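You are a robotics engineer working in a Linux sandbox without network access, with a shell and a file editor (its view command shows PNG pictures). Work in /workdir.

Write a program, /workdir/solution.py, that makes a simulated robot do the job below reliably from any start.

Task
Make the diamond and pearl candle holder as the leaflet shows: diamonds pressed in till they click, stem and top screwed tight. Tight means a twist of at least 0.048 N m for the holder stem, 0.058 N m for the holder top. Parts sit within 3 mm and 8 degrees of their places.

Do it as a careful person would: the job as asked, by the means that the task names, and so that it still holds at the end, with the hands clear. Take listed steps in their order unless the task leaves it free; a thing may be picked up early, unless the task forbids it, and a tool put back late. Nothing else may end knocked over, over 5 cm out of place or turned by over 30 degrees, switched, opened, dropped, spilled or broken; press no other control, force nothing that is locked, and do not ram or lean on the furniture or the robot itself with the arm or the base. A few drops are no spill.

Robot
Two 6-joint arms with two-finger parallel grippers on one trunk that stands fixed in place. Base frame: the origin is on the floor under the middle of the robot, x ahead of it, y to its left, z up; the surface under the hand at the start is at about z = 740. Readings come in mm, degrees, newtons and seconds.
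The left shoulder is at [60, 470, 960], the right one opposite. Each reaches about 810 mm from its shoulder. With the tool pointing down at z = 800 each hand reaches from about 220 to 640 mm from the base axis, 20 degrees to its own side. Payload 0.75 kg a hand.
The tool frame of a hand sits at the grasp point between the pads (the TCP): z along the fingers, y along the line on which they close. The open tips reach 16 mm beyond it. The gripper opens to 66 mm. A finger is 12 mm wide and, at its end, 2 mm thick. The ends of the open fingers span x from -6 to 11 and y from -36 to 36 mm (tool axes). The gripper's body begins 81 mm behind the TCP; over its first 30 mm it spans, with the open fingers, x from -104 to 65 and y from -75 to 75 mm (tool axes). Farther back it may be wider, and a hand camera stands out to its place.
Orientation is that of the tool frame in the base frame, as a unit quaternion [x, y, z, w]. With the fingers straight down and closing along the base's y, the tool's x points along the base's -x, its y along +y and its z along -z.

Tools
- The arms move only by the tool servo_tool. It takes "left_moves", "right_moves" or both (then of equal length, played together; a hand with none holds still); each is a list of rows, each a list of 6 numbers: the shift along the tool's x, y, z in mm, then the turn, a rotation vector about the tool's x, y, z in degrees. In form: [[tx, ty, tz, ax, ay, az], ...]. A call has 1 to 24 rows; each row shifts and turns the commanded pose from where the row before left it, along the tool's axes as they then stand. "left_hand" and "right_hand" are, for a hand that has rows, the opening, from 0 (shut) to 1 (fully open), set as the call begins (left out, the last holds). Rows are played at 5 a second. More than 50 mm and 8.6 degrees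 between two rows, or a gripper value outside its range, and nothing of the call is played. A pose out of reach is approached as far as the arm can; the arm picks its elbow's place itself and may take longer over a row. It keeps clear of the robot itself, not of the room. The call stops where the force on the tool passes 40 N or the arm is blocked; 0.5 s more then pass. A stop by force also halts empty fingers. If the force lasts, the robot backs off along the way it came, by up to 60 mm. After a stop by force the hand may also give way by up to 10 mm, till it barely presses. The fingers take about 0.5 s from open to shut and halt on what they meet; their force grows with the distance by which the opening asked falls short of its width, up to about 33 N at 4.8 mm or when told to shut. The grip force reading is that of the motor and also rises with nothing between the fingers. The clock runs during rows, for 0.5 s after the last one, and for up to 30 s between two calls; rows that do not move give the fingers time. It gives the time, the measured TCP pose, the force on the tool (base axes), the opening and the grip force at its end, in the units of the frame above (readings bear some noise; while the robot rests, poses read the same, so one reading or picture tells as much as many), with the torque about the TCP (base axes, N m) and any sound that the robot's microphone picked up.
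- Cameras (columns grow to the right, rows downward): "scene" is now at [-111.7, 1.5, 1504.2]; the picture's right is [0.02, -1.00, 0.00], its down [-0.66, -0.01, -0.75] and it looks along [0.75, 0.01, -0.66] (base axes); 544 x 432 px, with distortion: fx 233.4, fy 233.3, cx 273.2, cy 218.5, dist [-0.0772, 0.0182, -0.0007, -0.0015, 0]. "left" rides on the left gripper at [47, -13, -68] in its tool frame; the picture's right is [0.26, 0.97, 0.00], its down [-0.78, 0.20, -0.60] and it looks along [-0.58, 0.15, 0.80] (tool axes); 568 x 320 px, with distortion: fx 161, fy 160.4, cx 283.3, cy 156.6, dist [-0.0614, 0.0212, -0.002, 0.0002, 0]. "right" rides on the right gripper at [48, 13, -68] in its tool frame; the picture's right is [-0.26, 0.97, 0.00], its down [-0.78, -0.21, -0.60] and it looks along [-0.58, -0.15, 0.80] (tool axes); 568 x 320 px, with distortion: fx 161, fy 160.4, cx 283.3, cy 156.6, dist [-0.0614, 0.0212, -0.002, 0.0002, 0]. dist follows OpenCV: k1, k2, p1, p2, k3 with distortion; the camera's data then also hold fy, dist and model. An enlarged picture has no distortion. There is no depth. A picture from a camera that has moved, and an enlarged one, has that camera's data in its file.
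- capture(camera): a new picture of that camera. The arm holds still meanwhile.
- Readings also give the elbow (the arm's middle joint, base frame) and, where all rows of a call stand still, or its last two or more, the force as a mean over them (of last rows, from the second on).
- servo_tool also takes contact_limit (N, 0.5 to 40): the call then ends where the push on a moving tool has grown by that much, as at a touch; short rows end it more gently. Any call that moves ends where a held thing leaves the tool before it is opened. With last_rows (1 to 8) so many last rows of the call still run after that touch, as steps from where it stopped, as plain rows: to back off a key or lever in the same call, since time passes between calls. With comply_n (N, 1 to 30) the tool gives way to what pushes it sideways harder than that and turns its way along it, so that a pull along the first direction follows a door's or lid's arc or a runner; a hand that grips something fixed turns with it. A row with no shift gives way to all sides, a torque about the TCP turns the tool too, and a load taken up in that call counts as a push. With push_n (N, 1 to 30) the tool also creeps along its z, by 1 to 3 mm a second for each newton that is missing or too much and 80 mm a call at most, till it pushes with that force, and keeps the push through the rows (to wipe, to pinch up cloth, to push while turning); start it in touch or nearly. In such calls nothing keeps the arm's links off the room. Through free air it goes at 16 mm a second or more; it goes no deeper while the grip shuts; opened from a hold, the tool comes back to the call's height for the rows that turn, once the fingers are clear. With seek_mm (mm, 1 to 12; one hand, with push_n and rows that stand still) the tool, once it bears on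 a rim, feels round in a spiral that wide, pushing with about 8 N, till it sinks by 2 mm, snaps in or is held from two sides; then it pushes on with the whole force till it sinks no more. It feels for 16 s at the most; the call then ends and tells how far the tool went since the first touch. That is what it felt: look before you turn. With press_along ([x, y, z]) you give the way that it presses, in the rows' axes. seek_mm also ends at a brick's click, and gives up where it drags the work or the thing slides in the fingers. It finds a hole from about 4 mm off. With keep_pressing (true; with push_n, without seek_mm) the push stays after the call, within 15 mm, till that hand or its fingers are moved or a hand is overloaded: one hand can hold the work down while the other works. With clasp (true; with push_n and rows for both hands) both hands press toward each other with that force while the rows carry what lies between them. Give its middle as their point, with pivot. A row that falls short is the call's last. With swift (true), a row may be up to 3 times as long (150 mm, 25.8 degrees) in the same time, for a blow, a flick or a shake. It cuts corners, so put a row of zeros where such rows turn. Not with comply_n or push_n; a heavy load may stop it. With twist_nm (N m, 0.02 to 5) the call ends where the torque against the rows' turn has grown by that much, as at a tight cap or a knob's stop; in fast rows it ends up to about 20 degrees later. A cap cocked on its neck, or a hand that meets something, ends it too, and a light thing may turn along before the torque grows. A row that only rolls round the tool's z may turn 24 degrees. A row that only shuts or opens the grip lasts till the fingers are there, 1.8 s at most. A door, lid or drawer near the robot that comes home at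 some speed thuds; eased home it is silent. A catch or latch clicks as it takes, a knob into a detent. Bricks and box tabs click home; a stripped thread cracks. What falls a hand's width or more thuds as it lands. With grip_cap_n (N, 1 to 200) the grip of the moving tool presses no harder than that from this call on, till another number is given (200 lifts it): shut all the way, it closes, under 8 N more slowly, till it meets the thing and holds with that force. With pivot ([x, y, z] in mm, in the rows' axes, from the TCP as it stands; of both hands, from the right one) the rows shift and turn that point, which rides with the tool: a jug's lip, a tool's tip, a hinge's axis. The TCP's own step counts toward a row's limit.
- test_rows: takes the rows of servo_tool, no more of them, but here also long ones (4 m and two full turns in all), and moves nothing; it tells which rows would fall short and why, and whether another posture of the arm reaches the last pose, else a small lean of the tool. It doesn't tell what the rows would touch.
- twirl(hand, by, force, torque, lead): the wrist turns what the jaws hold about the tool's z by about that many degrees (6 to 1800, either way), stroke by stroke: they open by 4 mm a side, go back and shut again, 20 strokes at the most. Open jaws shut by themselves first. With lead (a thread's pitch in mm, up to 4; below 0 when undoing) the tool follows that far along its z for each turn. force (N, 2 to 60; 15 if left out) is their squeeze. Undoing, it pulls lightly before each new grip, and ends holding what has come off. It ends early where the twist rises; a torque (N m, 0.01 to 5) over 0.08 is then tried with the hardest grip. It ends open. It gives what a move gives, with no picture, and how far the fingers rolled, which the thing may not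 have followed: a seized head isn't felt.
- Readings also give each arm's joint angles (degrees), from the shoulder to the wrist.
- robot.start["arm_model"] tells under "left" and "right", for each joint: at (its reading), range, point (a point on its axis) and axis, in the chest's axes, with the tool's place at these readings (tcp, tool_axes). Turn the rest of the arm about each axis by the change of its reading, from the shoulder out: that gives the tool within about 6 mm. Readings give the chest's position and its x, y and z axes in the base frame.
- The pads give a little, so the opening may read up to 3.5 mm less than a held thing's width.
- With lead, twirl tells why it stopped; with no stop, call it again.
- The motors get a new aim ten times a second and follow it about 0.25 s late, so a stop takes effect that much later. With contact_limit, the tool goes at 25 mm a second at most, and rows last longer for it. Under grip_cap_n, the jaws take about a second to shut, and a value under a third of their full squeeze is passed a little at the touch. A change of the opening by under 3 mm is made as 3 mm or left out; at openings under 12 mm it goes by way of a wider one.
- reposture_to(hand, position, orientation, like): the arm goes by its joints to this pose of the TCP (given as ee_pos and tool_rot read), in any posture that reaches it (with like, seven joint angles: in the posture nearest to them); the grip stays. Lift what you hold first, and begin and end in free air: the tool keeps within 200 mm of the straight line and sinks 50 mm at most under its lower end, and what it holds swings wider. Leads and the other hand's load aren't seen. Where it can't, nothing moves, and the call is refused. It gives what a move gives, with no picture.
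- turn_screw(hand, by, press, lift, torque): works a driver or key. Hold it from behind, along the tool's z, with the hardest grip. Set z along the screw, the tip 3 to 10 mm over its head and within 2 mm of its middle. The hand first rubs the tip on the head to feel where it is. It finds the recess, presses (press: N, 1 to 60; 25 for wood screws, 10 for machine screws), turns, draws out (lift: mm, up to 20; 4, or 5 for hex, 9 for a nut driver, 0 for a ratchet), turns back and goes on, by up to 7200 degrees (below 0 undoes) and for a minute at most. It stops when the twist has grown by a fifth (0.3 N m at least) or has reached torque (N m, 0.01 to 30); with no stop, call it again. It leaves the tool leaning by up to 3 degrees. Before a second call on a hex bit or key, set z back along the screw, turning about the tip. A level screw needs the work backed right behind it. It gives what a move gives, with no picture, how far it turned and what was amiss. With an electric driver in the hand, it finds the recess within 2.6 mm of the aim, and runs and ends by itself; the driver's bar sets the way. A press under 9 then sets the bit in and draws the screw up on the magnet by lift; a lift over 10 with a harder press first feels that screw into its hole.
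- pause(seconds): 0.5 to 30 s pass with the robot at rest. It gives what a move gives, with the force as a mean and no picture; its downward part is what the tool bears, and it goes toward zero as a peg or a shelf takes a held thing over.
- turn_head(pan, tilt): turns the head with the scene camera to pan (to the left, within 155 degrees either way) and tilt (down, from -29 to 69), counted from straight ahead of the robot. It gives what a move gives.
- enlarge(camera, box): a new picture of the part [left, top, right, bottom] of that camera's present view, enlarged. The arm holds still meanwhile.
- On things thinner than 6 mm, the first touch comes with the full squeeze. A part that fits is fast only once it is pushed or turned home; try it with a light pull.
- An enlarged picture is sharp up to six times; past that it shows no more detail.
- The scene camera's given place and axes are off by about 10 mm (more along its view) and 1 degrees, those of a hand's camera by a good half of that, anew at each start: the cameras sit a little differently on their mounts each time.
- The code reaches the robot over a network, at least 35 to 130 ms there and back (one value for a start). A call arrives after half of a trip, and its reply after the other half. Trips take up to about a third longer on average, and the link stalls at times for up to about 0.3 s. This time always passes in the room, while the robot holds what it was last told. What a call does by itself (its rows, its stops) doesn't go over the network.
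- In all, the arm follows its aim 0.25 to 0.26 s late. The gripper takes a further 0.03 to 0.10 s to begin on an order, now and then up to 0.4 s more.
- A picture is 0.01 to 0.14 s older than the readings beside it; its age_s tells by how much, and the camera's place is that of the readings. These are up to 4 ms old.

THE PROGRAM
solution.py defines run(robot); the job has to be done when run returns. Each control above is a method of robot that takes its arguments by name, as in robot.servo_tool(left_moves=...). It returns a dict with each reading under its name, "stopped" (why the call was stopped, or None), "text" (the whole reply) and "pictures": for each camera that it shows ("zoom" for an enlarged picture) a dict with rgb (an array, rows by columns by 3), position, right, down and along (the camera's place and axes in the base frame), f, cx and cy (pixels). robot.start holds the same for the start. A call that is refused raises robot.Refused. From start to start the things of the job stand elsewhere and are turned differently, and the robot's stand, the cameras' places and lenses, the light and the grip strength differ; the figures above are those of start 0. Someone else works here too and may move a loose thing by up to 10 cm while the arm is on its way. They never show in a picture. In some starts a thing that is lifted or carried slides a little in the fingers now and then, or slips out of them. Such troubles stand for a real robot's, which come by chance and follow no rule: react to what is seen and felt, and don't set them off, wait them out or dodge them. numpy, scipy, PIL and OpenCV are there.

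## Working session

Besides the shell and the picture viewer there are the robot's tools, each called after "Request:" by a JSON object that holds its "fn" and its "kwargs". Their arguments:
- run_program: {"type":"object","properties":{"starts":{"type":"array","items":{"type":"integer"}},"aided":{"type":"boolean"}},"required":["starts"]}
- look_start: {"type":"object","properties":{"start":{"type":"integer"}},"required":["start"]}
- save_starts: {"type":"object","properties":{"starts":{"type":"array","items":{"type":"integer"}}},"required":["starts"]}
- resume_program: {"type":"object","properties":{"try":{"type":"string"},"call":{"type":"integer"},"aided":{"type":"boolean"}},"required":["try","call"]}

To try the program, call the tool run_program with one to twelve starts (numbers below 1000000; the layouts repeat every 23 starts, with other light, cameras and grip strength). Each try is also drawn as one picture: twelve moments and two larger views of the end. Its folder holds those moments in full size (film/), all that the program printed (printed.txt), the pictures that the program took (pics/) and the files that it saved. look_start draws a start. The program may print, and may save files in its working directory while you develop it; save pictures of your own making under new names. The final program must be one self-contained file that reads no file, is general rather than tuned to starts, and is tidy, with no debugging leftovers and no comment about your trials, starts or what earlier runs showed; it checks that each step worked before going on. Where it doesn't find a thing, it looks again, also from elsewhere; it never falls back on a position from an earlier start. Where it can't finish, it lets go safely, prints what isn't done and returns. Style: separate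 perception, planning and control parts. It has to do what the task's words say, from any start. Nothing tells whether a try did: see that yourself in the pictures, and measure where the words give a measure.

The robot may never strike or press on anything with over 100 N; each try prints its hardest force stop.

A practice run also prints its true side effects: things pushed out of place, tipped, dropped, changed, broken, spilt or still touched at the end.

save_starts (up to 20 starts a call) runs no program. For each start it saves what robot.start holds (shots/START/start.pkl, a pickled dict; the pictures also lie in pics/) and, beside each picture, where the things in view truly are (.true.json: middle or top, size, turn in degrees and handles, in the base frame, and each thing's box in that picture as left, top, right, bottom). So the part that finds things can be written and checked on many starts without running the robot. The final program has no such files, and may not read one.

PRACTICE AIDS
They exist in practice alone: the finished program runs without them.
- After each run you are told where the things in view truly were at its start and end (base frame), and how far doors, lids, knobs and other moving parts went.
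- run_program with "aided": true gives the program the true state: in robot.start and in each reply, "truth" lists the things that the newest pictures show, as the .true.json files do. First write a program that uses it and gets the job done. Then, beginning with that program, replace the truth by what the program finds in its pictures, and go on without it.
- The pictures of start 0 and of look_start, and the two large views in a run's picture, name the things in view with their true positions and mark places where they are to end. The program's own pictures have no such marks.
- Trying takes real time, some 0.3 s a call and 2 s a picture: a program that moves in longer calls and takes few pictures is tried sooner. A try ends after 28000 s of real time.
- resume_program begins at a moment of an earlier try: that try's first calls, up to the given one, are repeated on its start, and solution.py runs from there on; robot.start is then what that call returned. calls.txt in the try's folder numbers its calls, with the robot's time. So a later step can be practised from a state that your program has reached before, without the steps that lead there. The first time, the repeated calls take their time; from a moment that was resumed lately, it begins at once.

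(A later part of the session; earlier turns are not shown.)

```bash
cd /workdir && cat src/00_head.py src/10_geometry.py src/15_hand.py src/20_vision.py
```

```text
"""Assembles the diamond and pearl candle holder."""

import math
from dataclasses import dataclass, field
from functools import cached_property, lru_cache

import cv2
import numpy as np
from scipy.spatial.transform import Rotation

TABLE = 740.0
CHEST = 960.0
SIDES = ("left", "right")


# ======================================================================================
# Geometry
# ======================================================================================

X, Y, Z = np.eye(3)


def unit(v):
    v = np.asarray(v, float)
    return v / np.maximum(np.linalg.norm(v, axis=-1, keepdims=True), 1e-12)


def rotation(vector):
    """Rotation matrix of a rotation vector in degrees."""
    return cv2.Rodrigues(np.radians(np.asarray(vector, float)))[0]


def rotation_vector(matrix):
    """Rotation vector in degrees of a rotation matrix."""
    return Rotation.from_matrix(matrix).as_rotvec(degrees=True)


def angle_between(a, b):
    return math.degrees(math.acos(np.clip(unit(a) @ unit(b), -1, 1)))


def wrap(angle, period=360.0):
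    return (angle + period / 2) % period - period / 2


def heading(azimuth, tilt=90.0):
    """Unit vector that leans from the vertical by `tilt` toward `azimuth`."""
    a, t = math.radians(azimuth), math.radians(tilt)
    return np.array([math.cos(a) * math.sin(t), math.sin(a) * math.sin(t), math.cos(t)])


def azimuth_of(v):
    return math.degrees(math.atan2(v[1], v[0]))


def pose(orientation=None, position=(0, 0, 0)):
    T = np.eye(4)
    if orientation is not None:
        T[:3, :3] = orientation
    T[:3, 3] = position
    return T


def inverse(T):
    return pose(T[:3, :3].T, -T[:3, :3].T @ T[:3, 3])


def transform(T, points):
    return np.asarray(points, float) @ T[:3, :3].T + T[:3, 3]


def shifted(T, shift):
    return pose(T[:3, :3], T[:3, 3] + shift)


def turn_onto(a, b):
    """The shortest rotation that takes direction a to direction b."""
    axis = np.cross(a, b)
    if np.linalg.norm(axis) < 1e-9:
        axis = np.cross(a, X if abs(a[0]) < 0.9 else Y)
    return rotation(unit(axis) * angle_between(a, b))


def axis_pose(position, axis=Z):
    """Pose of a body of revolution."""
    return pose(turn_onto(Z, axis), position)


def flat_pose(x, y, yaw):
    """Pose of a thing whose origin lies on the table."""
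    return pose(rotation([0, 0, yaw]), (x, y, TABLE))


def blend(A, B, share):
    turn = rotation_vector(A[:3, :3].T @ B[:3, :3])
    return pose(A[:3, :3] @ rotation(turn * share), A[:3, 3] + (B[:3, 3] - A[:3, 3]) * share)


def circle(radius, height=0.0, count=32, centre=(0.0, 0.0)):
    a = np.arange(count) * 2 * np.pi / count
    return np.c_[centre[0] + radius * np.cos(a), centre[1] + radius * np.sin(a), np.full(count, height)]


def lathe(profile, count=32, centre=(0.0, 0.0)):
    """Corner points of a convex body of revolution given as (radius, height) pairs."""
    return np.vstack([circle(r, h, count, centre) for r, h in profile])


def box(xs, ys, zs):
    return np.array([[x, y, z] for x in xs for y in ys for z in zs], float)


def read_pose(reply, side):
    return pose(Rotation.from_quat(reply[side + "_tool_rot"]).as_matrix(), reply[side + "_ee_pos"])


class Kinematics:
    """A six-joint arm with a spherical wrist; joint angles in degrees."""

    JOINTS = [0, 1, 3, 4, 5, 6]

    def __init__(self, model, chest):
        point = np.array(model["point"])[self.JOINTS] + chest
        axis = np.array(model["axis"])[self.JOINTS]
        at = np.array(model["at"])[self.JOINTS]
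        self.limits = np.array(model["range"])[self.JOINTS]
        self.shoulder = point[1]
        upper, fore = point[2] - point[1], point[4] - point[2]
        hand = np.array(model["tcp"]) + chest - point[4]
        self.upper, self.fore, self.hand = (float(np.linalg.norm(v)) for v in (upper, fore, hand))
        self.bend = at[2] - angle_between(upper, fore)
        self.signs = np.sign([axis[0] @ Z, 1, 1, axis[3] @ fore, 1, axis[5] @ hand])

    def chain(self, q):
        """Elbow, wrist and tool pose."""
        a = q * self.signs
        waist = rotation([0, 0, a[0]])
        elbow = self.shoulder + self.upper * heading(a[0], a[1] + self.bend)
        wrist = elbow + self.fore * heading(a[0], a[1] + a[2])
        R = waist @ rotation([0, a[1] + a[2], 0]) @ rotation([0, 0, a[3]])
        R = R @ rotation([0, a[4], 0]) @ rotation([0, 0, a[5]])
        return elbow, wrist, pose(R, wrist + self.hand * R[:, 2])

    def forward(self, q):
        return self.chain(q)[2]

    def stretch(self, T):
        """Distance from the shoulder to the wrist."""
        return float(np.linalg.norm(T[:3, 3] - self.hand * T[:3, 2] - self.shoulder))

    def solve(self, T, near=None):
        """Joint angles for a tool pose, or None. Of the two wrist postures the one closer to `near`."""
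        w = T[:3, 3] - self.hand * T[:3, 2] - self.shoulder
        d = float(np.linalg.norm(w))
        if not 150 < d < self.upper + self.fore - 0.5:
            return None
        at_shoulder = math.degrees(math.acos((d * d + self.upper**2 - self.fore**2) / (2 * d * self.upper)))
        at_wrist = math.degrees(math.acos((d * d + self.fore**2 - self.upper**2) / (2 * d * self.fore)))
        waist, slope = azimuth_of(w), math.degrees(math.acos(w[2] / d))
        lift, fore = slope - at_shoulder - self.bend, slope + at_wrist
        M = (rotation([0, 0, waist]) @ rotation([0, fore, 0])).T @ T[:3, :3]
        pitch = math.degrees(math.acos(np.clip(M[2, 2], -1, 1)))
        roll, spin = azimuth_of(M[:2, 2]), azimuth_of((-M[2, 0], M[2, 1]))
        options = [
            np.array([waist, lift, fore - lift, wrap(roll + flip), sign * pitch, wrap(spin + flip)]) * self.signs
            for sign, flip in ((1, 0), (-1, 180))
        ]
        return min(options, key=lambda q: abs(q[3] - (0 if near is None else near[3])))

    def margin(self, q):
        """Degrees left to the nearest joint limit."""
        return float(np.minimum(q - self.limits[:, 0], self.limits[:, 1] - q).min())

    def loads(self, q):
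        """Rough gravity torques on the joints, N m."""
        elbow, wrist, T = self.chain(q)
        out = heading(q[0] * self.signs[0])
        hand = 0.55 * wrist + 0.45 * T[:3, 3]
        masses = [(0.8, (self.shoulder + elbow) / 2), (0.9, (elbow + wrist) / 2), (0.9, hand)]
        moment = np.cross(hand - wrist, -Z) * 0.9
        fore = unit(wrist - elbow)
        pitch_axis = rotation(fore * q[3] * self.signs[3]) @ np.cross(Z, out)
        return 0.0098 * np.array([
            0,
            sum(m * (c - self.shoulder) @ out for m, c in masses),
            sum(m * (c - elbow) @ out for m, c in masses[1:]),
            moment @ fore * self.signs[3],
            moment @ pitch_axis,
            0,
        ])
# ======================================================================================
# The hand's own shape, in its tool frame
# ======================================================================================

OPENING = 66.0
TIP = 15.7
PAD_MIDDLE = 3.5
# Cross sections of a finger: z, its span in x, and its span outward from half the opening.
FINGER = np.array([
    (-81.0, -22.0, 22.0, 6.0, 28.0),
    (-60.0, -28.0, 28.0, 6.0, 30.0),
    (-45.0, -23.0, 24.0, 6.0, 27.0),
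    (-22.0, -14.3, 16.3, 3.8, 18.3),
    (TIP, -0.75, 9.2, -0.1, 1.65),
])


def finger_section(z):
    return [np.interp(z, FINGER[:, 0], FINGER[:, k]) for k in (1, 2, 3, 4)]


def finger_distance(points, gap):
    """Approximate signed distance of points from the nearer finger."""
    x, y, z = points[..., 0], np.abs(points[..., 1]) - gap / 2, points[..., 2]
    low, high, inner, outer = finger_section(z)
    excess = np.stack([0.95 * np.maximum(low - x, x - high), np.maximum(inner - y, 0.94 * (y - outer)),
                       np.maximum(z - TIP, FINGER[0, 0] - z)])
    return np.linalg.norm(np.maximum(excess, 0), axis=0) + np.minimum(excess.max(0), 0)


def finger_ends(gap):
    """The two fingers' wedge-shaped ends as convex solids."""
    end = np.vstack([box(s[1:3], s[3:5] + gap / 2, s[:1]) for s in FINGER[-2:]])
    return [end, end * [1, -1, 1]]


@lru_cache(maxsize=64)
def hand_spheres(side, gap):
    """Spheres (x, y, z, radius) that stand for the hand in collision tests."""
    points = []
    for z in (TIP, 12, 8, 4, 0, -5, -10, -16, -23, -30, -40, -50, -60, -70):
        low, high, inner, outer = finger_section(z)
        points.append(box(np.linspace(low, high, 3 if z > -20 else 4), (gap / 2 + inner, gap / 2 + outer), (z,)))
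    finger = np.vstack(points)
    groups = [
        (np.vstack([finger, finger * [1, -1, 1]]), 0.0),
        (box((-12, 12), (-62, -31, 0, 31, 62), (-98,)), 19.0),
        (box((56,), (-15 if side == "left" else 15,), (-82,)), 22.0),
        (box((-80, -50), (0,), (-114,)), 32.0),
        (box((0,), (0,), (-135, -170, -205)), 48.0),
    ]
    return np.vstack([np.c_[p, np.full(len(p), r)] for p, r in groups])


# ======================================================================================
# Perception: pictures and the fitting of shapes to their edges
# ======================================================================================


class View:
    """One picture with its lens and the pose `T` of its camera (x right, y down, z ahead)."""

    def __init__(self, picture, camera, tool=None, joints=None, gap=None):
        self.camera, self.tool, self.joints, self.gap = camera, tool, joints, gap
        self.rgb = np.asarray(picture["rgb"])
        self.height, self.width = self.rgb.shape[:2]
        self.focal = np.array([picture["f"], picture.get("fy", picture["f"])], float)
        self.centre = np.array([picture["cx"], picture["cy"]], float)
        self.distortion = np.array(picture.get("dist", np.zeros(5)), float)
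        axes = np.array([picture["right"], picture["down"], picture["along"]], float).T
        self.stated = pose(Rotation.from_matrix(axes).as_matrix(), picture["position"])
        self.T = self.stated
        self.hand = None

    @cached_property
    def gray(self):
        return cv2.cvtColor(self.rgb, cv2.COLOR_RGB2GRAY).astype(np.float32)

    @cached_property
    def gradient(self):
        smooth = cv2.GaussianBlur(self.gray, (0, 0), 0.9)
        return np.dstack([cv2.Sobel(smooth, cv2.CV_32F, *d, scale=1 / 8) for d in ((1, 0), (0, 1))])

    @cached_property
    def grain(self):
        """Size of the gradients that noise alone makes."""
        return max(float(np.percentile(np.linalg.norm(self.gradient, axis=2), 35)), 0.25)

    @property
    def eye(self):
        return self.T[:3, 3]

    def project(self, points, T=None):
        T = self.T if T is None else T
        v = (np.asarray(points, float) - T[:3, 3]) @ T[:3, :3]
        depth = np.maximum(v[..., 2], 1.0)
        x, y = np.clip(v[..., 0] / depth, -3, 3), np.clip(v[..., 1] / depth, -3, 3)
        k1, k2, p1, p2, _ = self.distortion
        r = x * x + y * y
        k = 1 + k1 * r + k2 * r * r
        u = x * k + 2 * p1 * x * y + p2 * (r + 2 * x * x)
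        w = y * k + p1 * (r + 2 * y * y) + 2 * p2 * x * y
        return np.stack([u, w], -1) * self.focal + self.centre

    def ray(self, pixel):
        """Direction in the base frame of a pixel of an enlarged picture."""
        flat = (np.asarray(pixel, float) - self.centre) / self.focal
        return unit(np.concatenate([flat, np.ones_like(flat[..., :1])], -1) @ self.T[:3, :3].T)

    def on_plane(self, pixel, height):
        ray = self.ray(pixel)
        return self.eye + ray * ((height - self.eye[2]) / ray[..., 2])[..., None]

    def scale(self, point):
        """Pixels per millimetre at a point."""
        return self.focal[0] / max((point - self.eye) @ self.T[:3, 2], 1.0)

    def contains(self, pixels, border=3):
        u, v = pixels[..., 0], pixels[..., 1]
        return (u >= border) & (v >= border) & (u < self.width - border) & (v < self.height - border)

    def covered(self, points, margin=1.0, behind=True):
        """Which points the camera's own hand hides; with `behind`, also those that have it as backdrop."""
        if self.hand is None:
            return np.zeros(len(points), bool)
        eye, ends = transform(inverse(self.hand), self.eye), transform(inverse(self.hand), points)
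        length = np.linalg.norm(ends - eye, axis=1)
        reach = np.full(len(ends), 125.0) if behind else np.minimum(length - 2 * margin - 1, 125.0)
        along = 25 + (reach[:, None] - 25) * np.linspace(0, 1, 40)
        samples = eye + unit(ends - eye)[:, None] * along[..., None]
        return finger_distance(samples, self.gap).min(1) < margin


def sample(image, pixels):
    """Image values at an array of fractional pixel positions."""
    flat = pixels.reshape(-1, pixels.shape[-2], 2).astype(np.float32)
    parts = [cv2.remap(image, flat[i:i + 30000], None, cv2.INTER_LINEAR) for i in range(0, len(flat), 30000)]
    return np.concatenate(parts).reshape(pixels.shape[:-1] + image.shape[2:])


@dataclass
class Rim:
    """A circular edge about a body's z axis, seen from above (`face` 1), below (-1) or both (0)."""

    radius: float
    height: float
    face: int = 0
    centre: tuple = (0.0, 0.0)
    contrast: int = 0


@dataclass
class Shape:
    """What a thing looks like: the outline of some convex solids and some rims inside it."""

    solids: list
    rims: list = field(default_factory=list)
    contrast: int = 0  # 1 where the outside is known to be the brighter side, -1 the darker
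    spacing: float = 1.2

    def contour(self, view, T):
        """Edge points in the body's frame, their pixels, outward normals in the picture and contrasts."""
        eye = transform(inverse(T), view.eye)
        ahead = unit(-eye)
        plane = turn_onto(Z, ahead)[:, :2]

        def flatten(points):
            d = points - eye
            return 1000 * (d @ plane) / np.maximum(d @ ahead, 1.0)[:, None]

        hulls = []
        for corners in self.solids:
            flat = flatten(corners)
            order = cv2.convexHull(flat.astype(np.float32), returnPoints=False)[:, 0]
            hulls.append((corners[order], flat[order]))
        points, tangents, contrast = [], [], []
        for i, (corners, _) in enumerate(hulls):
            sides = np.roll(corners, -1, 0) - corners
            ends = np.cumsum(np.linalg.norm(sides, axis=1))
            at = np.arange(self.spacing / 2, ends[-1], self.spacing)
            k = np.searchsorted(ends, at)
            P = corners[k] + sides[k] - unit(sides[k]) * (ends[k] - at)[:, None]
            keep = np.ones(len(P), bool)
            for j, (_, flat) in enumerate(hulls):
                if j != i:
                    keep &= ~inside_convex(flat, flatten(P))
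            points.append(P[keep])
            tangents.append(unit(sides[k])[keep])
            contrast.append(np.full(keep.sum(), self.contrast))
        for rim in self.rims:
            above = 1 if eye[2] > rim.height else -1
            if rim.face * above >= 0:
                P = circle(rim.radius, rim.height, int(2 * np.pi * rim.radius / self.spacing), rim.centre)
                points.append(P)
                tangents.append(-above * unit(np.cross(Z, P - [*rim.centre, rim.height])))
                contrast.append(np.full(len(P), rim.contrast))
        points, tangents, contrast = np.vstack(points), np.vstack(tangents), np.concatenate(contrast)
        pixels = view.project(transform(T, points))
        along = unit(view.project(transform(T, points + 0.1 * tangents)) - pixels)
        return Contour(points, pixels, np.c_[along[:, 1], -along[:, 0]], contrast)


def inside_convex(polygon, points):
    sides = np.roll(polygon, -1, 0) - polygon
    d = points[:, None] - polygon
    return (sides[:, 0] * d[..., 1] - sides[:, 1] * d[..., 0] > 0).all(1)


@dataclass
class Contour:
    points: np.ndarray
    pixels: np.ndarray
    normals: np.ndarray
    contrast: np.ndarray

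    def __len__(self):
        return len(self.points)

    def where(self, keep):
        return Contour(self.points[keep], self.pixels[keep], self.normals[keep], self.contrast[keep])


def visible_contour(view, shape, T, hidden=None):
    contour = shape.contour(view, T)
    points = transform(T, contour.points)
    keep = view.contains(contour.pixels) & ~(hidden or View.covered)(view, points)
    return contour.where(keep)


def edge_strength(view, pixels, normals, contrast):
    """How clearly the picture changes across the given normals, in units of its grain."""
    g = sample(view.gradient, pixels)
    across = g[..., 0] * normals[..., 0] + g[..., 1] * normals[..., 1]
    along = g[..., 0] * normals[..., 1] - g[..., 1] * normals[..., 0]
    across = np.where(contrast == 0, np.abs(across), across * contrast)
    return np.maximum(across - 1.2 * np.abs(along), 0) / view.grain


def saturate(strength, half=4.0):
    return strength**2 / (strength**2 + half**2)


def nearest_edges(view, contour, reach):
    """For each contour point the distance in pixels to the likeliest edge, and a weight for it."""
    step = max(0.5, reach / 24)
    offsets = np.arange(-reach - step, reach + 1.5 * step, step)
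    pixels = contour.pixels[:, None] + offsets[:, None] * contour.normals[:, None]
    s = edge_strength(view, pixels, contour.normals[:, None], contour.contrast[:, None])
    s *= view.contains(pixels, 2)
    low, mid, high = s[:, :-2], s[:, 1:-1], s[:, 2:]
    merit = np.log1p(mid / 2) * ((mid >= low) & (mid > high)) * np.exp(-0.7 * (offsets[1:-1] / reach) ** 2)
    k, i = merit.argmax(1), np.arange(len(s))
    a, b, c = low[i, k], mid[i, k], high[i, k]
    distance = offsets[k + 1] + step * np.clip(0.5 * (a - c) / np.minimum(a - 2 * b + c, -1e-6), -1, 1)
    return distance, saturate(b) * (merit[i, k] > 0)


def nudged(T, step):
    """A pose turned about its origin (degrees, base axes) and shifted."""
    return pose(rotation(step[:3]) @ T[:3, :3], T[:3, 3] + step[3:])


def difference(T, origin):
    """The step that `nudged` needs to take `origin` to `T`."""
    return np.r_[rotation_vector(T[:3, :3] @ origin[:3, :3].T), T[:3, 3] - origin[:3, 3]]


@dataclass
class Fit:
    T: np.ndarray
    support: float  # share of the visible contour that lies on an edge
    information: np.ndarray
    count: int


def fit_shape(views, shape, T, doubt, reaches=(3, 2, 1.2, 0.8), hidden=None, prior=None):
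    """Moves a shape onto the edges in some views.

    `doubt` tells how far it may stray from `prior` (or `T`): a covariance, or the spreads of three angles
    and three distances, in base axes. `reaches` are the search distances, in mm, of the successive rounds.
    """
    prior = T if prior is None else prior
    doubt = np.asarray(doubt, float)
    stiffness = np.linalg.inv(doubt if doubt.ndim == 2 else np.diag(doubt**2))
    for reach in reaches:
        found = [edge_equations(view, shape, T, reach, hidden) for view in views]
        if not any(found):
            return Fit(T, 0.0, np.zeros((6, 6)), 0)
        J, gap, clarity, tolerance, precision = map(np.concatenate, zip(*filter(None, found)))
        offset, step = difference(T, prior), np.zeros(6)
        for widen in (3, 2, 1.4, 1, 1):
            w = clarity * precision / (1 + ((gap - J @ step) / (widen * tolerance)) ** 2) ** 2
            information = (J.T * w) @ J
            step = np.linalg.solve(information + stiffness, (J.T * w) @ gap - stiffness @ offset)
        T = nudged(T, step)
    return Fit(T, float(np.mean(clarity * (np.abs(gap - J @ step) < 1.5 * tolerance))), information, len(gap))


def edge_equations(view, shape, T, reach, hidden):
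    """For each contour point: how it moves with the pose, how far its edge lies, and what that is worth."""
    contour = visible_contour(view, shape, T, hidden)
    if len(contour) < 6:
        return None
    points = transform(T, contour.points)
    scale = view.scale(points.mean(0))
    gap, clarity = nearest_edges(view, contour, max(reach * scale, 2.0))
    slope = np.stack([((view.project(points + 0.05 * e) - contour.pixels) * contour.normals).sum(1) / 0.05
                      for e in (X, Y, Z)], 1)
    J = np.c_[np.radians(np.cross(points - T[:3, 3], slope)), slope]
    tolerance = max(reach * scale / 3, 0.6)
    precision = 1 / max(0.25 * scale, 0.5, tolerance) ** 2
    return J, gap, clarity, np.full(len(gap), tolerance), np.full(len(gap), precision)


def locate(view, shape, T, doubt, finest, hidden=None):
    """Like `fit_shape` for a pose that is only roughly known: tries several starts and keeps the best."""
    values, vectors = np.linalg.eigh(doubt[3:, 3:])
    spread = math.sqrt(values.sum())
    starts = [np.zeros(6)]
    if spread > 3 * finest:
        for k in (1, 2):
            step = doubt[:, 3:] @ vectors[:, k] / math.sqrt(values[k])
            starts += [step * share for share in (-1.5, -0.7, 0.7, 1.5)]
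    reaches = [finest * k for k in (16, 10, 6, 3.5) if finest * k < 4 * spread] + [2 * finest, 1.3 * finest, finest]
    fits = [fit_shape([view], shape, nudged(T, step), 9 * doubt, reaches, hidden, T) for step in starts]
    return max(fits, key=lambda fit: fit.support * min(fit.count, 60))
```

```bash
cd /workdir && cat src/25_calibration.py src/40_routes.py src/50_arm.py
```

```text
# ======================================================================================
# Perception: where the hands and cameras truly are
# ======================================================================================


@dataclass
class Unknown:
    value: np.ndarray
    spread: np.ndarray

    def __post_init__(self):
        self.value, self.spread = np.array(self.value, float), np.array(self.spread, float)
        self.mean = self.value.copy()


@dataclass
class Sighting:
    view: View
    mark: object  # the key of a landmark, or None for the camera's own hand
    seen: np.ndarray  # its pose in the camera's frame
    root: np.ndarray  # square root of the information
    slopes: dict = None


class Calibration:
    """Finds the joints' offsets and the cameras' mounts from sightings of fingers and landmarks."""

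    JOINT_SPREAD = (2.0, 1.0, 1.0, 4.0, 2.0, 4.0)
    BEND_SPREAD = (1e-3, 0.1, 0.2, 0.3, 0.3, 1e-3)
    VIEW_NOISE = (0.06,) * 3 + (0.15,) * 3

    def __init__(self, start):
        self.kinematics, self.mounts, self.sightings = {}, {}, []
        self.unknowns = {("mount", "scene"): Unknown(np.zeros(6), (1.2,) * 3 + (12.0,) * 3)}
        for side in SIDES:
            self.kinematics[side] = Kinematics(start["arm_model"][side], np.array([0, 0, CHEST]))
            self.mounts[side] = inverse(read_pose(start, side)) @ View(start["pictures"][side], side).stated
            self.unknowns["offsets", side] = Unknown(np.zeros(6), self.JOINT_SPREAD)
            self.unknowns["bend", side] = Unknown(np.zeros(6), self.BEND_SPREAD)
            self.unknowns["mount", side] = Unknown(np.zeros(6), (0.7,) * 3 + (6.0,) * 3)
        self.solve()

    def joint_errors(self, side, q):
        """True joint angles less their readings."""
        bend = self.unknowns["bend", side].value
        return self.unknowns["offsets", side].value + bend * self.kinematics[side].loads(q)

    def true_pose(self, side, T, q):
        k = self.kinematics[side]
        return k.forward(q + self.joint_errors(side, q)) @ inverse(k.forward(q)) @ T

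    def mount(self, camera):
        """Pose of a hand's camera in the tool frame; for the scene camera, relative to its stated pose."""
        step = self.unknowns["mount", camera].value
        return self.mounts.get(camera, np.eye(4)) @ pose(rotation(step[:3]), step[3:])

    def place(self, view):
        """Gives a view the best known poses of its camera and hand."""
        if view.camera == "scene":
            view.T = view.stated @ self.mount("scene")
        else:
            tool = pose(view.stated[:3, :3] @ self.mounts[view.camera][:3, :3].T, view.tool)
            view.hand = self.true_pose(view.camera, tool, view.joints)
            view.T = view.hand @ self.mount(view.camera)
        return view

    def add_landmark(self, T, spread=(30.0, 30.0, 10.0)):
        """Registers a thing that stands flat on the table and returns its key."""
        mark = ("landmark", len(self.unknowns))
        self.unknowns[mark] = Unknown((T[0, 3], T[1, 3], azimuth_of(T[:3, 0])), spread)
        self.solve(0)
        return mark

    def landmark(self, mark):
        return flat_pose(*self.unknowns[mark].value)

    def sighting(self, view, mark, T, root=np.eye(6)):
        sighting = Sighting(view, mark, inverse(view.T) @ T, root, {})
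        keys = [(kind, view.camera) for kind in (("mount", "offsets", "bend") if mark else ("mount",))] + [mark]
        level = self.residual(sighting)
        for key in filter(self.unknowns.__contains__, keys):
            value, columns = self.unknowns[key].value, []
            for i in range(len(value)):
                value[i] += 0.01
                columns.append((self.residual(sighting) - level) / 0.01)
                value[i] -= 0.01
            sighting.slopes[key] = np.array(columns).T
        self.place(view)
        return sighting

    def residual(self, sighting):
        view = self.place(sighting.view)
        expected = self.landmark(sighting.mark) if sighting.mark else view.hand
        return sighting.root @ difference(view.T @ sighting.seen, expected)

    def jacobian(self, sighting):
        J = np.zeros((6, len(self.covariance)))
        for key, slope in sighting.slopes.items():
            J[:, self.slots[key]] = slope
        return J

    def view_noise(self, view, T):
        """Covariance that a thing's seen pose owes to the camera's unsteadiness."""
        lever = np.eye(6)
        lever[3:, :3] = np.radians(np.cross(np.eye(3), T[:3, 3] - view.eye)).T
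        return lever @ np.diag(np.square(self.VIEW_NOISE)) @ lever.T

    def doubt(self, view, mark):
        """Covariance of where a landmark, or the hand, will appear to be in a view."""
        T = self.landmark(mark) if mark else view.hand
        J = self.jacobian(self.sighting(view, mark, T))
        return J @ self.covariance @ J.T + self.view_noise(view, T)

    def add(self, view, mark, fit):
        noise = self.view_noise(view, fit.T) * (1.0 if mark else 0.25)
        information = fit.information @ np.linalg.inv(np.eye(6) + noise @ fit.information)
        values, vectors = np.linalg.eigh((information + information.T) / 2)
        root = np.sqrt(np.maximum(values, 0))[:, None] * vectors.T
        self.sightings.append(self.sighting(view, mark, fit.T, root))
        self.solve()

    def solve(self, rounds=3):
        ends = np.cumsum([len(u.value) for u in self.unknowns.values()])
        self.slots = {key: slice(end - len(u.value), end) for (key, u), end in zip(self.unknowns.items(), ends)}
        spread = np.concatenate([u.spread for u in self.unknowns.values()])
        self.covariance = np.diag(spread**2)
        for k in range(max(rounds, 1)):
            normal = np.diag(spread**-2)
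            pull = normal @ np.concatenate([u.mean - u.value for u in self.unknowns.values()])
            for sighting in self.sightings:
                J, r = self.jacobian(sighting), self.residual(sighting)
                fresh = k == 0 and rounds > 0 and sighting is self.sightings[-1]
                weight = 1.0 if fresh else 1 / (1 + r @ r / 25)
                normal += weight * J.T @ J
                pull -= weight * J.T @ r
            self.covariance = np.linalg.inv(normal)
            for key, unknown in self.unknowns.items():
                unknown.value += (self.covariance @ pull)[self.slots[key]]
# ======================================================================================
# Planning: free space and routes
# ======================================================================================


@dataclass
class Solid:
    """A box, or with `round` a cylinder about its z axis, given by half its sizes and a padding."""

    T: np.ndarray
    half: tuple
    round: bool = False
    padding: float = 0.0

    def distance(self, points):
        local = np.abs((points - self.T[:3, 3]) @ self.T[:3, :3])
        if self.round:
            excess = np.stack([np.hypot(local[:, 0], local[:, 1]) - self.half[0], local[:, 2] - self.half[2]])
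        else:
            excess = (local - self.half).T
        return np.sqrt((np.maximum(excess, 0) ** 2).sum(0)) + np.minimum(excess.max(0), 0) - self.padding


ROBOT_PLATE = Solid(pose(position=(0, 0, TABLE)), (195, 900, 105))


def clearance(spheres, T, solids):
    """How far spheres that ride with the pose T are from the table and from some solids."""
    centres, radii = transform(T, spheres[:, :3]), spheres[:, 3]
    least = float((centres[:, 2] - radii).min()) - TABLE
    for solid in solids:
        if np.linalg.norm(solid.T[:3, 3] - T[:3, 3]) - np.linalg.norm(solid.half) - solid.padding < 260 + least:
            least = min(least, float((solid.distance(centres) - radii).min()))
    return least


def posture(kinematics, T, stretch=592.0):
    """Joint angles for a pose, if they are well away from the limits and from a straight wrist or elbow."""
    q = kinematics.solve(T) if kinematics.stretch(T) < stretch else None
    if q is None or q[4] < 18 or abs(q[3]) > 115 or kinematics.margin(q) < 6:
        return None
    return q


def raised(kinematics, q, height):
    """The posture with the tool at least that high, drawn in toward the shoulder if need be."""
    T = kinematics.forward(q)
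    if T[2, 3] >= height:
        return q
    inward = unit((kinematics.shoulder - T[:3, 3]) * [1, 1, 0])
    for drawn in range(0, 200, 15):
        above = posture(kinematics, shifted(T, Z * (height - T[2, 3]) + inward * drawn))
        if above is not None and np.abs(above - q).max() < 90:
            return above
    return q - [0, math.degrees((height - T[2, 3]) / 500), 0, 0, 0, 0]


def joint_path(kinematics, corners, step=40.0, turn=7.5):
    """Joint angles, one for each row, through some postures."""
    path = []
    for a, b in zip(corners, corners[1:]):
        poses = [kinematics.forward(a + (b - a) * s) for s in np.linspace(0, 1, 7)]
        moves = [difference(B, A) for A, B in zip(poses, poses[1:])]
        count = math.ceil(6 * max(max(np.linalg.norm(m[3:]) / step, np.linalg.norm(m[:3]) / turn) for m in moves))
        path += [a + (b - a) * k / count for k in range(1, count + 1)]
    return path


def plan_route(kinematics, start, goal, spheres, solids, margin=22.0):
    """The shortest of a few routes that keeps its distance, or failing that the safest of them."""
    ends = [kinematics.forward(q) for q in (start, goal)]
    rooms = [clearance(spheres, T, solids) for T in ends]

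    def shortfall(q):
        T = kinematics.forward(q)
        wanted = min([margin] + [room - 1.5 + 0.2 * np.linalg.norm(T[:3, 3] - end[:3, 3]) for room, end in zip(rooms, ends)])
        return wanted - clearance(spheres, T, solids)

    options = []
    for height in (0, 70, 100, 130, 165, 200, 250):
        corners = [start] + [raised(kinematics, q, TABLE + height) for q in (start, goal)] + [goal]
        worst = max(map(shortfall, joint_path(kinematics, corners, 15.0, 7.5)), default=0.0)
        options.append((max(worst, 0.0) + height / 1000, corners))
        if worst <= 0:
            break
    return joint_path(kinematics, min(options, key=lambda option: option[0])[1])


def tool_orientations(tilts, step):
    """Orientations with the tool pointing down or leaning by the given angles, in all directions and spins."""
    down = np.diag([-1.0, 1.0, -1.0])
    return [turn_onto(-Z, -heading(lean, tilt)) @ rotation([0, 0, spin]) @ down
            for tilt in tilts for lean in (range(0, 360, 45) if tilt else [0]) for spin in range(0, 360, step)]


VIEW_ORIENTATIONS = tool_orientations((0, 15, 30, 45), 20)


def viewpoints(arm, point, distance, ray, solids, spheres, room=25.0):
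    """Postures from which the hand's camera has a point at that distance along a ray of the tool frame.

    Yields the posture and the direction of view, nearest postures first.
    """
    offset = arm.calibration.mount(arm.side)[:3, 3] + unit(ray) * distance
    now, found = arm.joints, []
    for R in VIEW_ORIENTATIONS:
        T = pose(R, point - R @ offset)
        q = posture(arm.kinematics, T) if T[2, 3] > TABLE + TIP + room else None
        if q is not None and clearance(spheres, T, solids) > room:
            found.append((q, R @ unit(ray)))
    return sorted(found, key=lambda item: effort(now, item[0]))


def effort(a, b):
    """A measure, in degrees, of how far apart two postures are."""
    return float(np.linalg.norm((a - b) * [1.5, 1.5, 1.2, 0.7, 0.7, 0.5]))


# ======================================================================================
# Control: the arms and cameras
# ======================================================================================

STILL = [0.0] * 6


class Arm:
    """One arm, commanded in true poses: it makes up for its joints' offsets, sag and friction."""

    # How far a joint trails its command, in degrees: with the load (per N m) and against its travel.
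    SAG = np.array([0.0, 0.136, 0.11, 0.6, 0.6, 0.0])
    DRAG = np.array([0.16, 0.17, 0.36, 0.18, 0.18, 0.2])
    DRAG_PER_LOAD = np.array([0.0, 0.077, 0.0, 0.0, 0.0, 0.0])

    def __init__(self, robot, side, calibration):
        self.robot, self.side, self.calibration = robot, side, calibration
        self.sign = 1 if side == "left" else -1
        self.kinematics = calibration.kinematics[side]
        self.trim = np.zeros((2, 6))
        self.take(robot.start)
        self.command = None

    def take(self, reply):
        """Takes over the readings of a reply."""
        name = self.side + "_"
        self.read_pose = read_pose(reply, self.side)
        self.read_joints = np.array(reply[name + "joint angles"])[Kinematics.JOINTS]
        self.gap = reply[name + "finger_gap"]
        self.force = np.array(reply.get(name + "mean force", reply[name + "force"]))
        return reply

    @property
    def pose(self):
        return self.calibration.true_pose(self.side, self.read_pose, self.read_joints)

    @property
    def joints(self):
        rough = self.read_joints + self.calibration.joint_errors(self.side, self.read_joints)
        fine = self.kinematics.solve(self.pose, rough)
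        return fine if fine is not None and np.abs(fine - rough).max() < 0.5 else rough

    def aim(self, q, way):
        """The pose to command so that the joints come to rest at q when they travel that way."""
        loads = self.kinematics.loads(q)
        trim = (self.trim[0] * (1 - way) + self.trim[1] * (1 + way)) / 2
        lead = way * (self.DRAG + self.DRAG_PER_LOAD * np.abs(loads)) - self.SAG * loads + trim
        return self.kinematics.forward(q - self.calibration.joint_errors(self.side, q) + lead)

    def rows_to(self, target):
        """Rows that take the commanded pose to `target`, rounded as the robot rounds them."""
        step = difference(target, self.command)
        rows = []
        for left in range(math.ceil(max(np.linalg.norm(step[3:]) / 48, np.linalg.norm(step[:3]) / 8.2, 1)), 0, -1):
            move = inverse(self.command) @ blend(self.command, target, 1 / left)
            row = np.round(np.r_[move[:3, 3], rotation_vector(move[:3, :3])], 1)
            self.command = self.command @ pose(rotation(row[3:]), row[:3])
            rows.append(row.tolist())
        return rows

    def play(self, rows, gap=None, **options):
        """Plays rows, in as many calls as it takes, until one is stopped."""
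        if gap is not None:
            options[self.side + "_hand"] = float(np.clip(gap / OPENING, 0, 1))
        for i in range(0, len(rows), 24):
            reply = self.take(self.robot.servo_tool(**{self.side + "_moves": rows[i:i + 24]}, **options))
            if reply["stopped"] or "push_n" in options:
                self.command = None
            if reply["stopped"]:
                break
        return reply

    def follow(self, path, gap=None, rest=0, learn=True, **options):
        """Goes through joint angles, one row each, and learns how far the joints trailed."""
        if self.command is None:
            self.synchronise()
        rows, before, way = [], self.joints, np.zeros(6)
        path = path or [before]
        overall = np.clip((path[-1] - before) / 0.08, -1, 1)
        for q in path:
            way = np.where(np.abs(q - before) > 0.08, np.sign(q - before), np.where(way != 0, way, overall))
            rows += self.rows_to(self.aim(q, way))
            before = q
        reply = self.play(rows + [STILL] * rest, gap, **options)
        if learn and not reply["stopped"]:
            error = np.clip(path[-1] - self.joints, -0.5, 0.5)
            for k, share in enumerate(((1 - way) / 2, (1 + way) / 2)):
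                self.trim[k] = np.clip(self.trim[k] + 0.6 * error * np.maximum(share, 0.3), -1.0, 1.0)
        return reply

    def line(self, target, step):
        """Joint angles along the straight way to a pose, `step` mm apart, as far as it is in reach."""
        start, q, path = self.pose, self.joints, []
        move = difference(target, start)
        count = math.ceil(max(np.linalg.norm(move[3:]) / step, np.linalg.norm(move[:3]) / min(step, 6), 1))
        for k in range(1, count + 1):
            q = self.kinematics.solve(blend(start, target, k / count), q)
            if q is None:
                break
            path.append(q)
        return path

    def move(self, target, step=4.0, **options):
        return self.follow(self.line(target, step), **{"rest": 1, **options})

    def synchronise(self):
        """Commands the pose at which the arm stands, after a call that has changed the command by itself."""
        self.command = self.aim(self.joints, np.zeros(6))
        self.take(self.robot.reposture_to(
            hand=self.side, position=self.command[:3, 3].tolist(),
            orientation=Rotation.from_matrix(self.command[:3, :3]).as_quat().tolist()))

    def set_gap(self, gap, rows=4, **options):
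        return self.play([STILL] * rows, gap, **options)

    def view(self, picture):
        return self.calibration.place(View(picture, self.side, self.read_pose[:3, 3], self.read_joints, self.gap))

    def capture(self):
        return self.view(self.robot.capture(camera=self.side)["pictures"][self.side])

    def zoom(self, points):
        """An enlarged picture that holds some points."""
        whole = self.view(self.robot.start["pictures"][self.side])
        whole.T = self.pose @ self.calibration.mount(self.side)
        return self.view(self.robot.enlarge(camera=self.side, box=zoom_box(whole, points))["pictures"]["zoom"])


def zoom_box(view, points):
    """The box of a whole picture, of the same proportions, to enlarge so as to see some points."""
    pixels = view.project(points)
    low, high, size = pixels.min(0), pixels.max(0), np.array([view.width, view.height], float)
    extent = size * np.clip(((high - low) / size).max(), 1 / 6.5, 0.6)
    corner = np.clip((low + high - extent) / 2, 0, size - extent)
    return [int(round(c)) for c in (*corner, *(corner + extent))]
```

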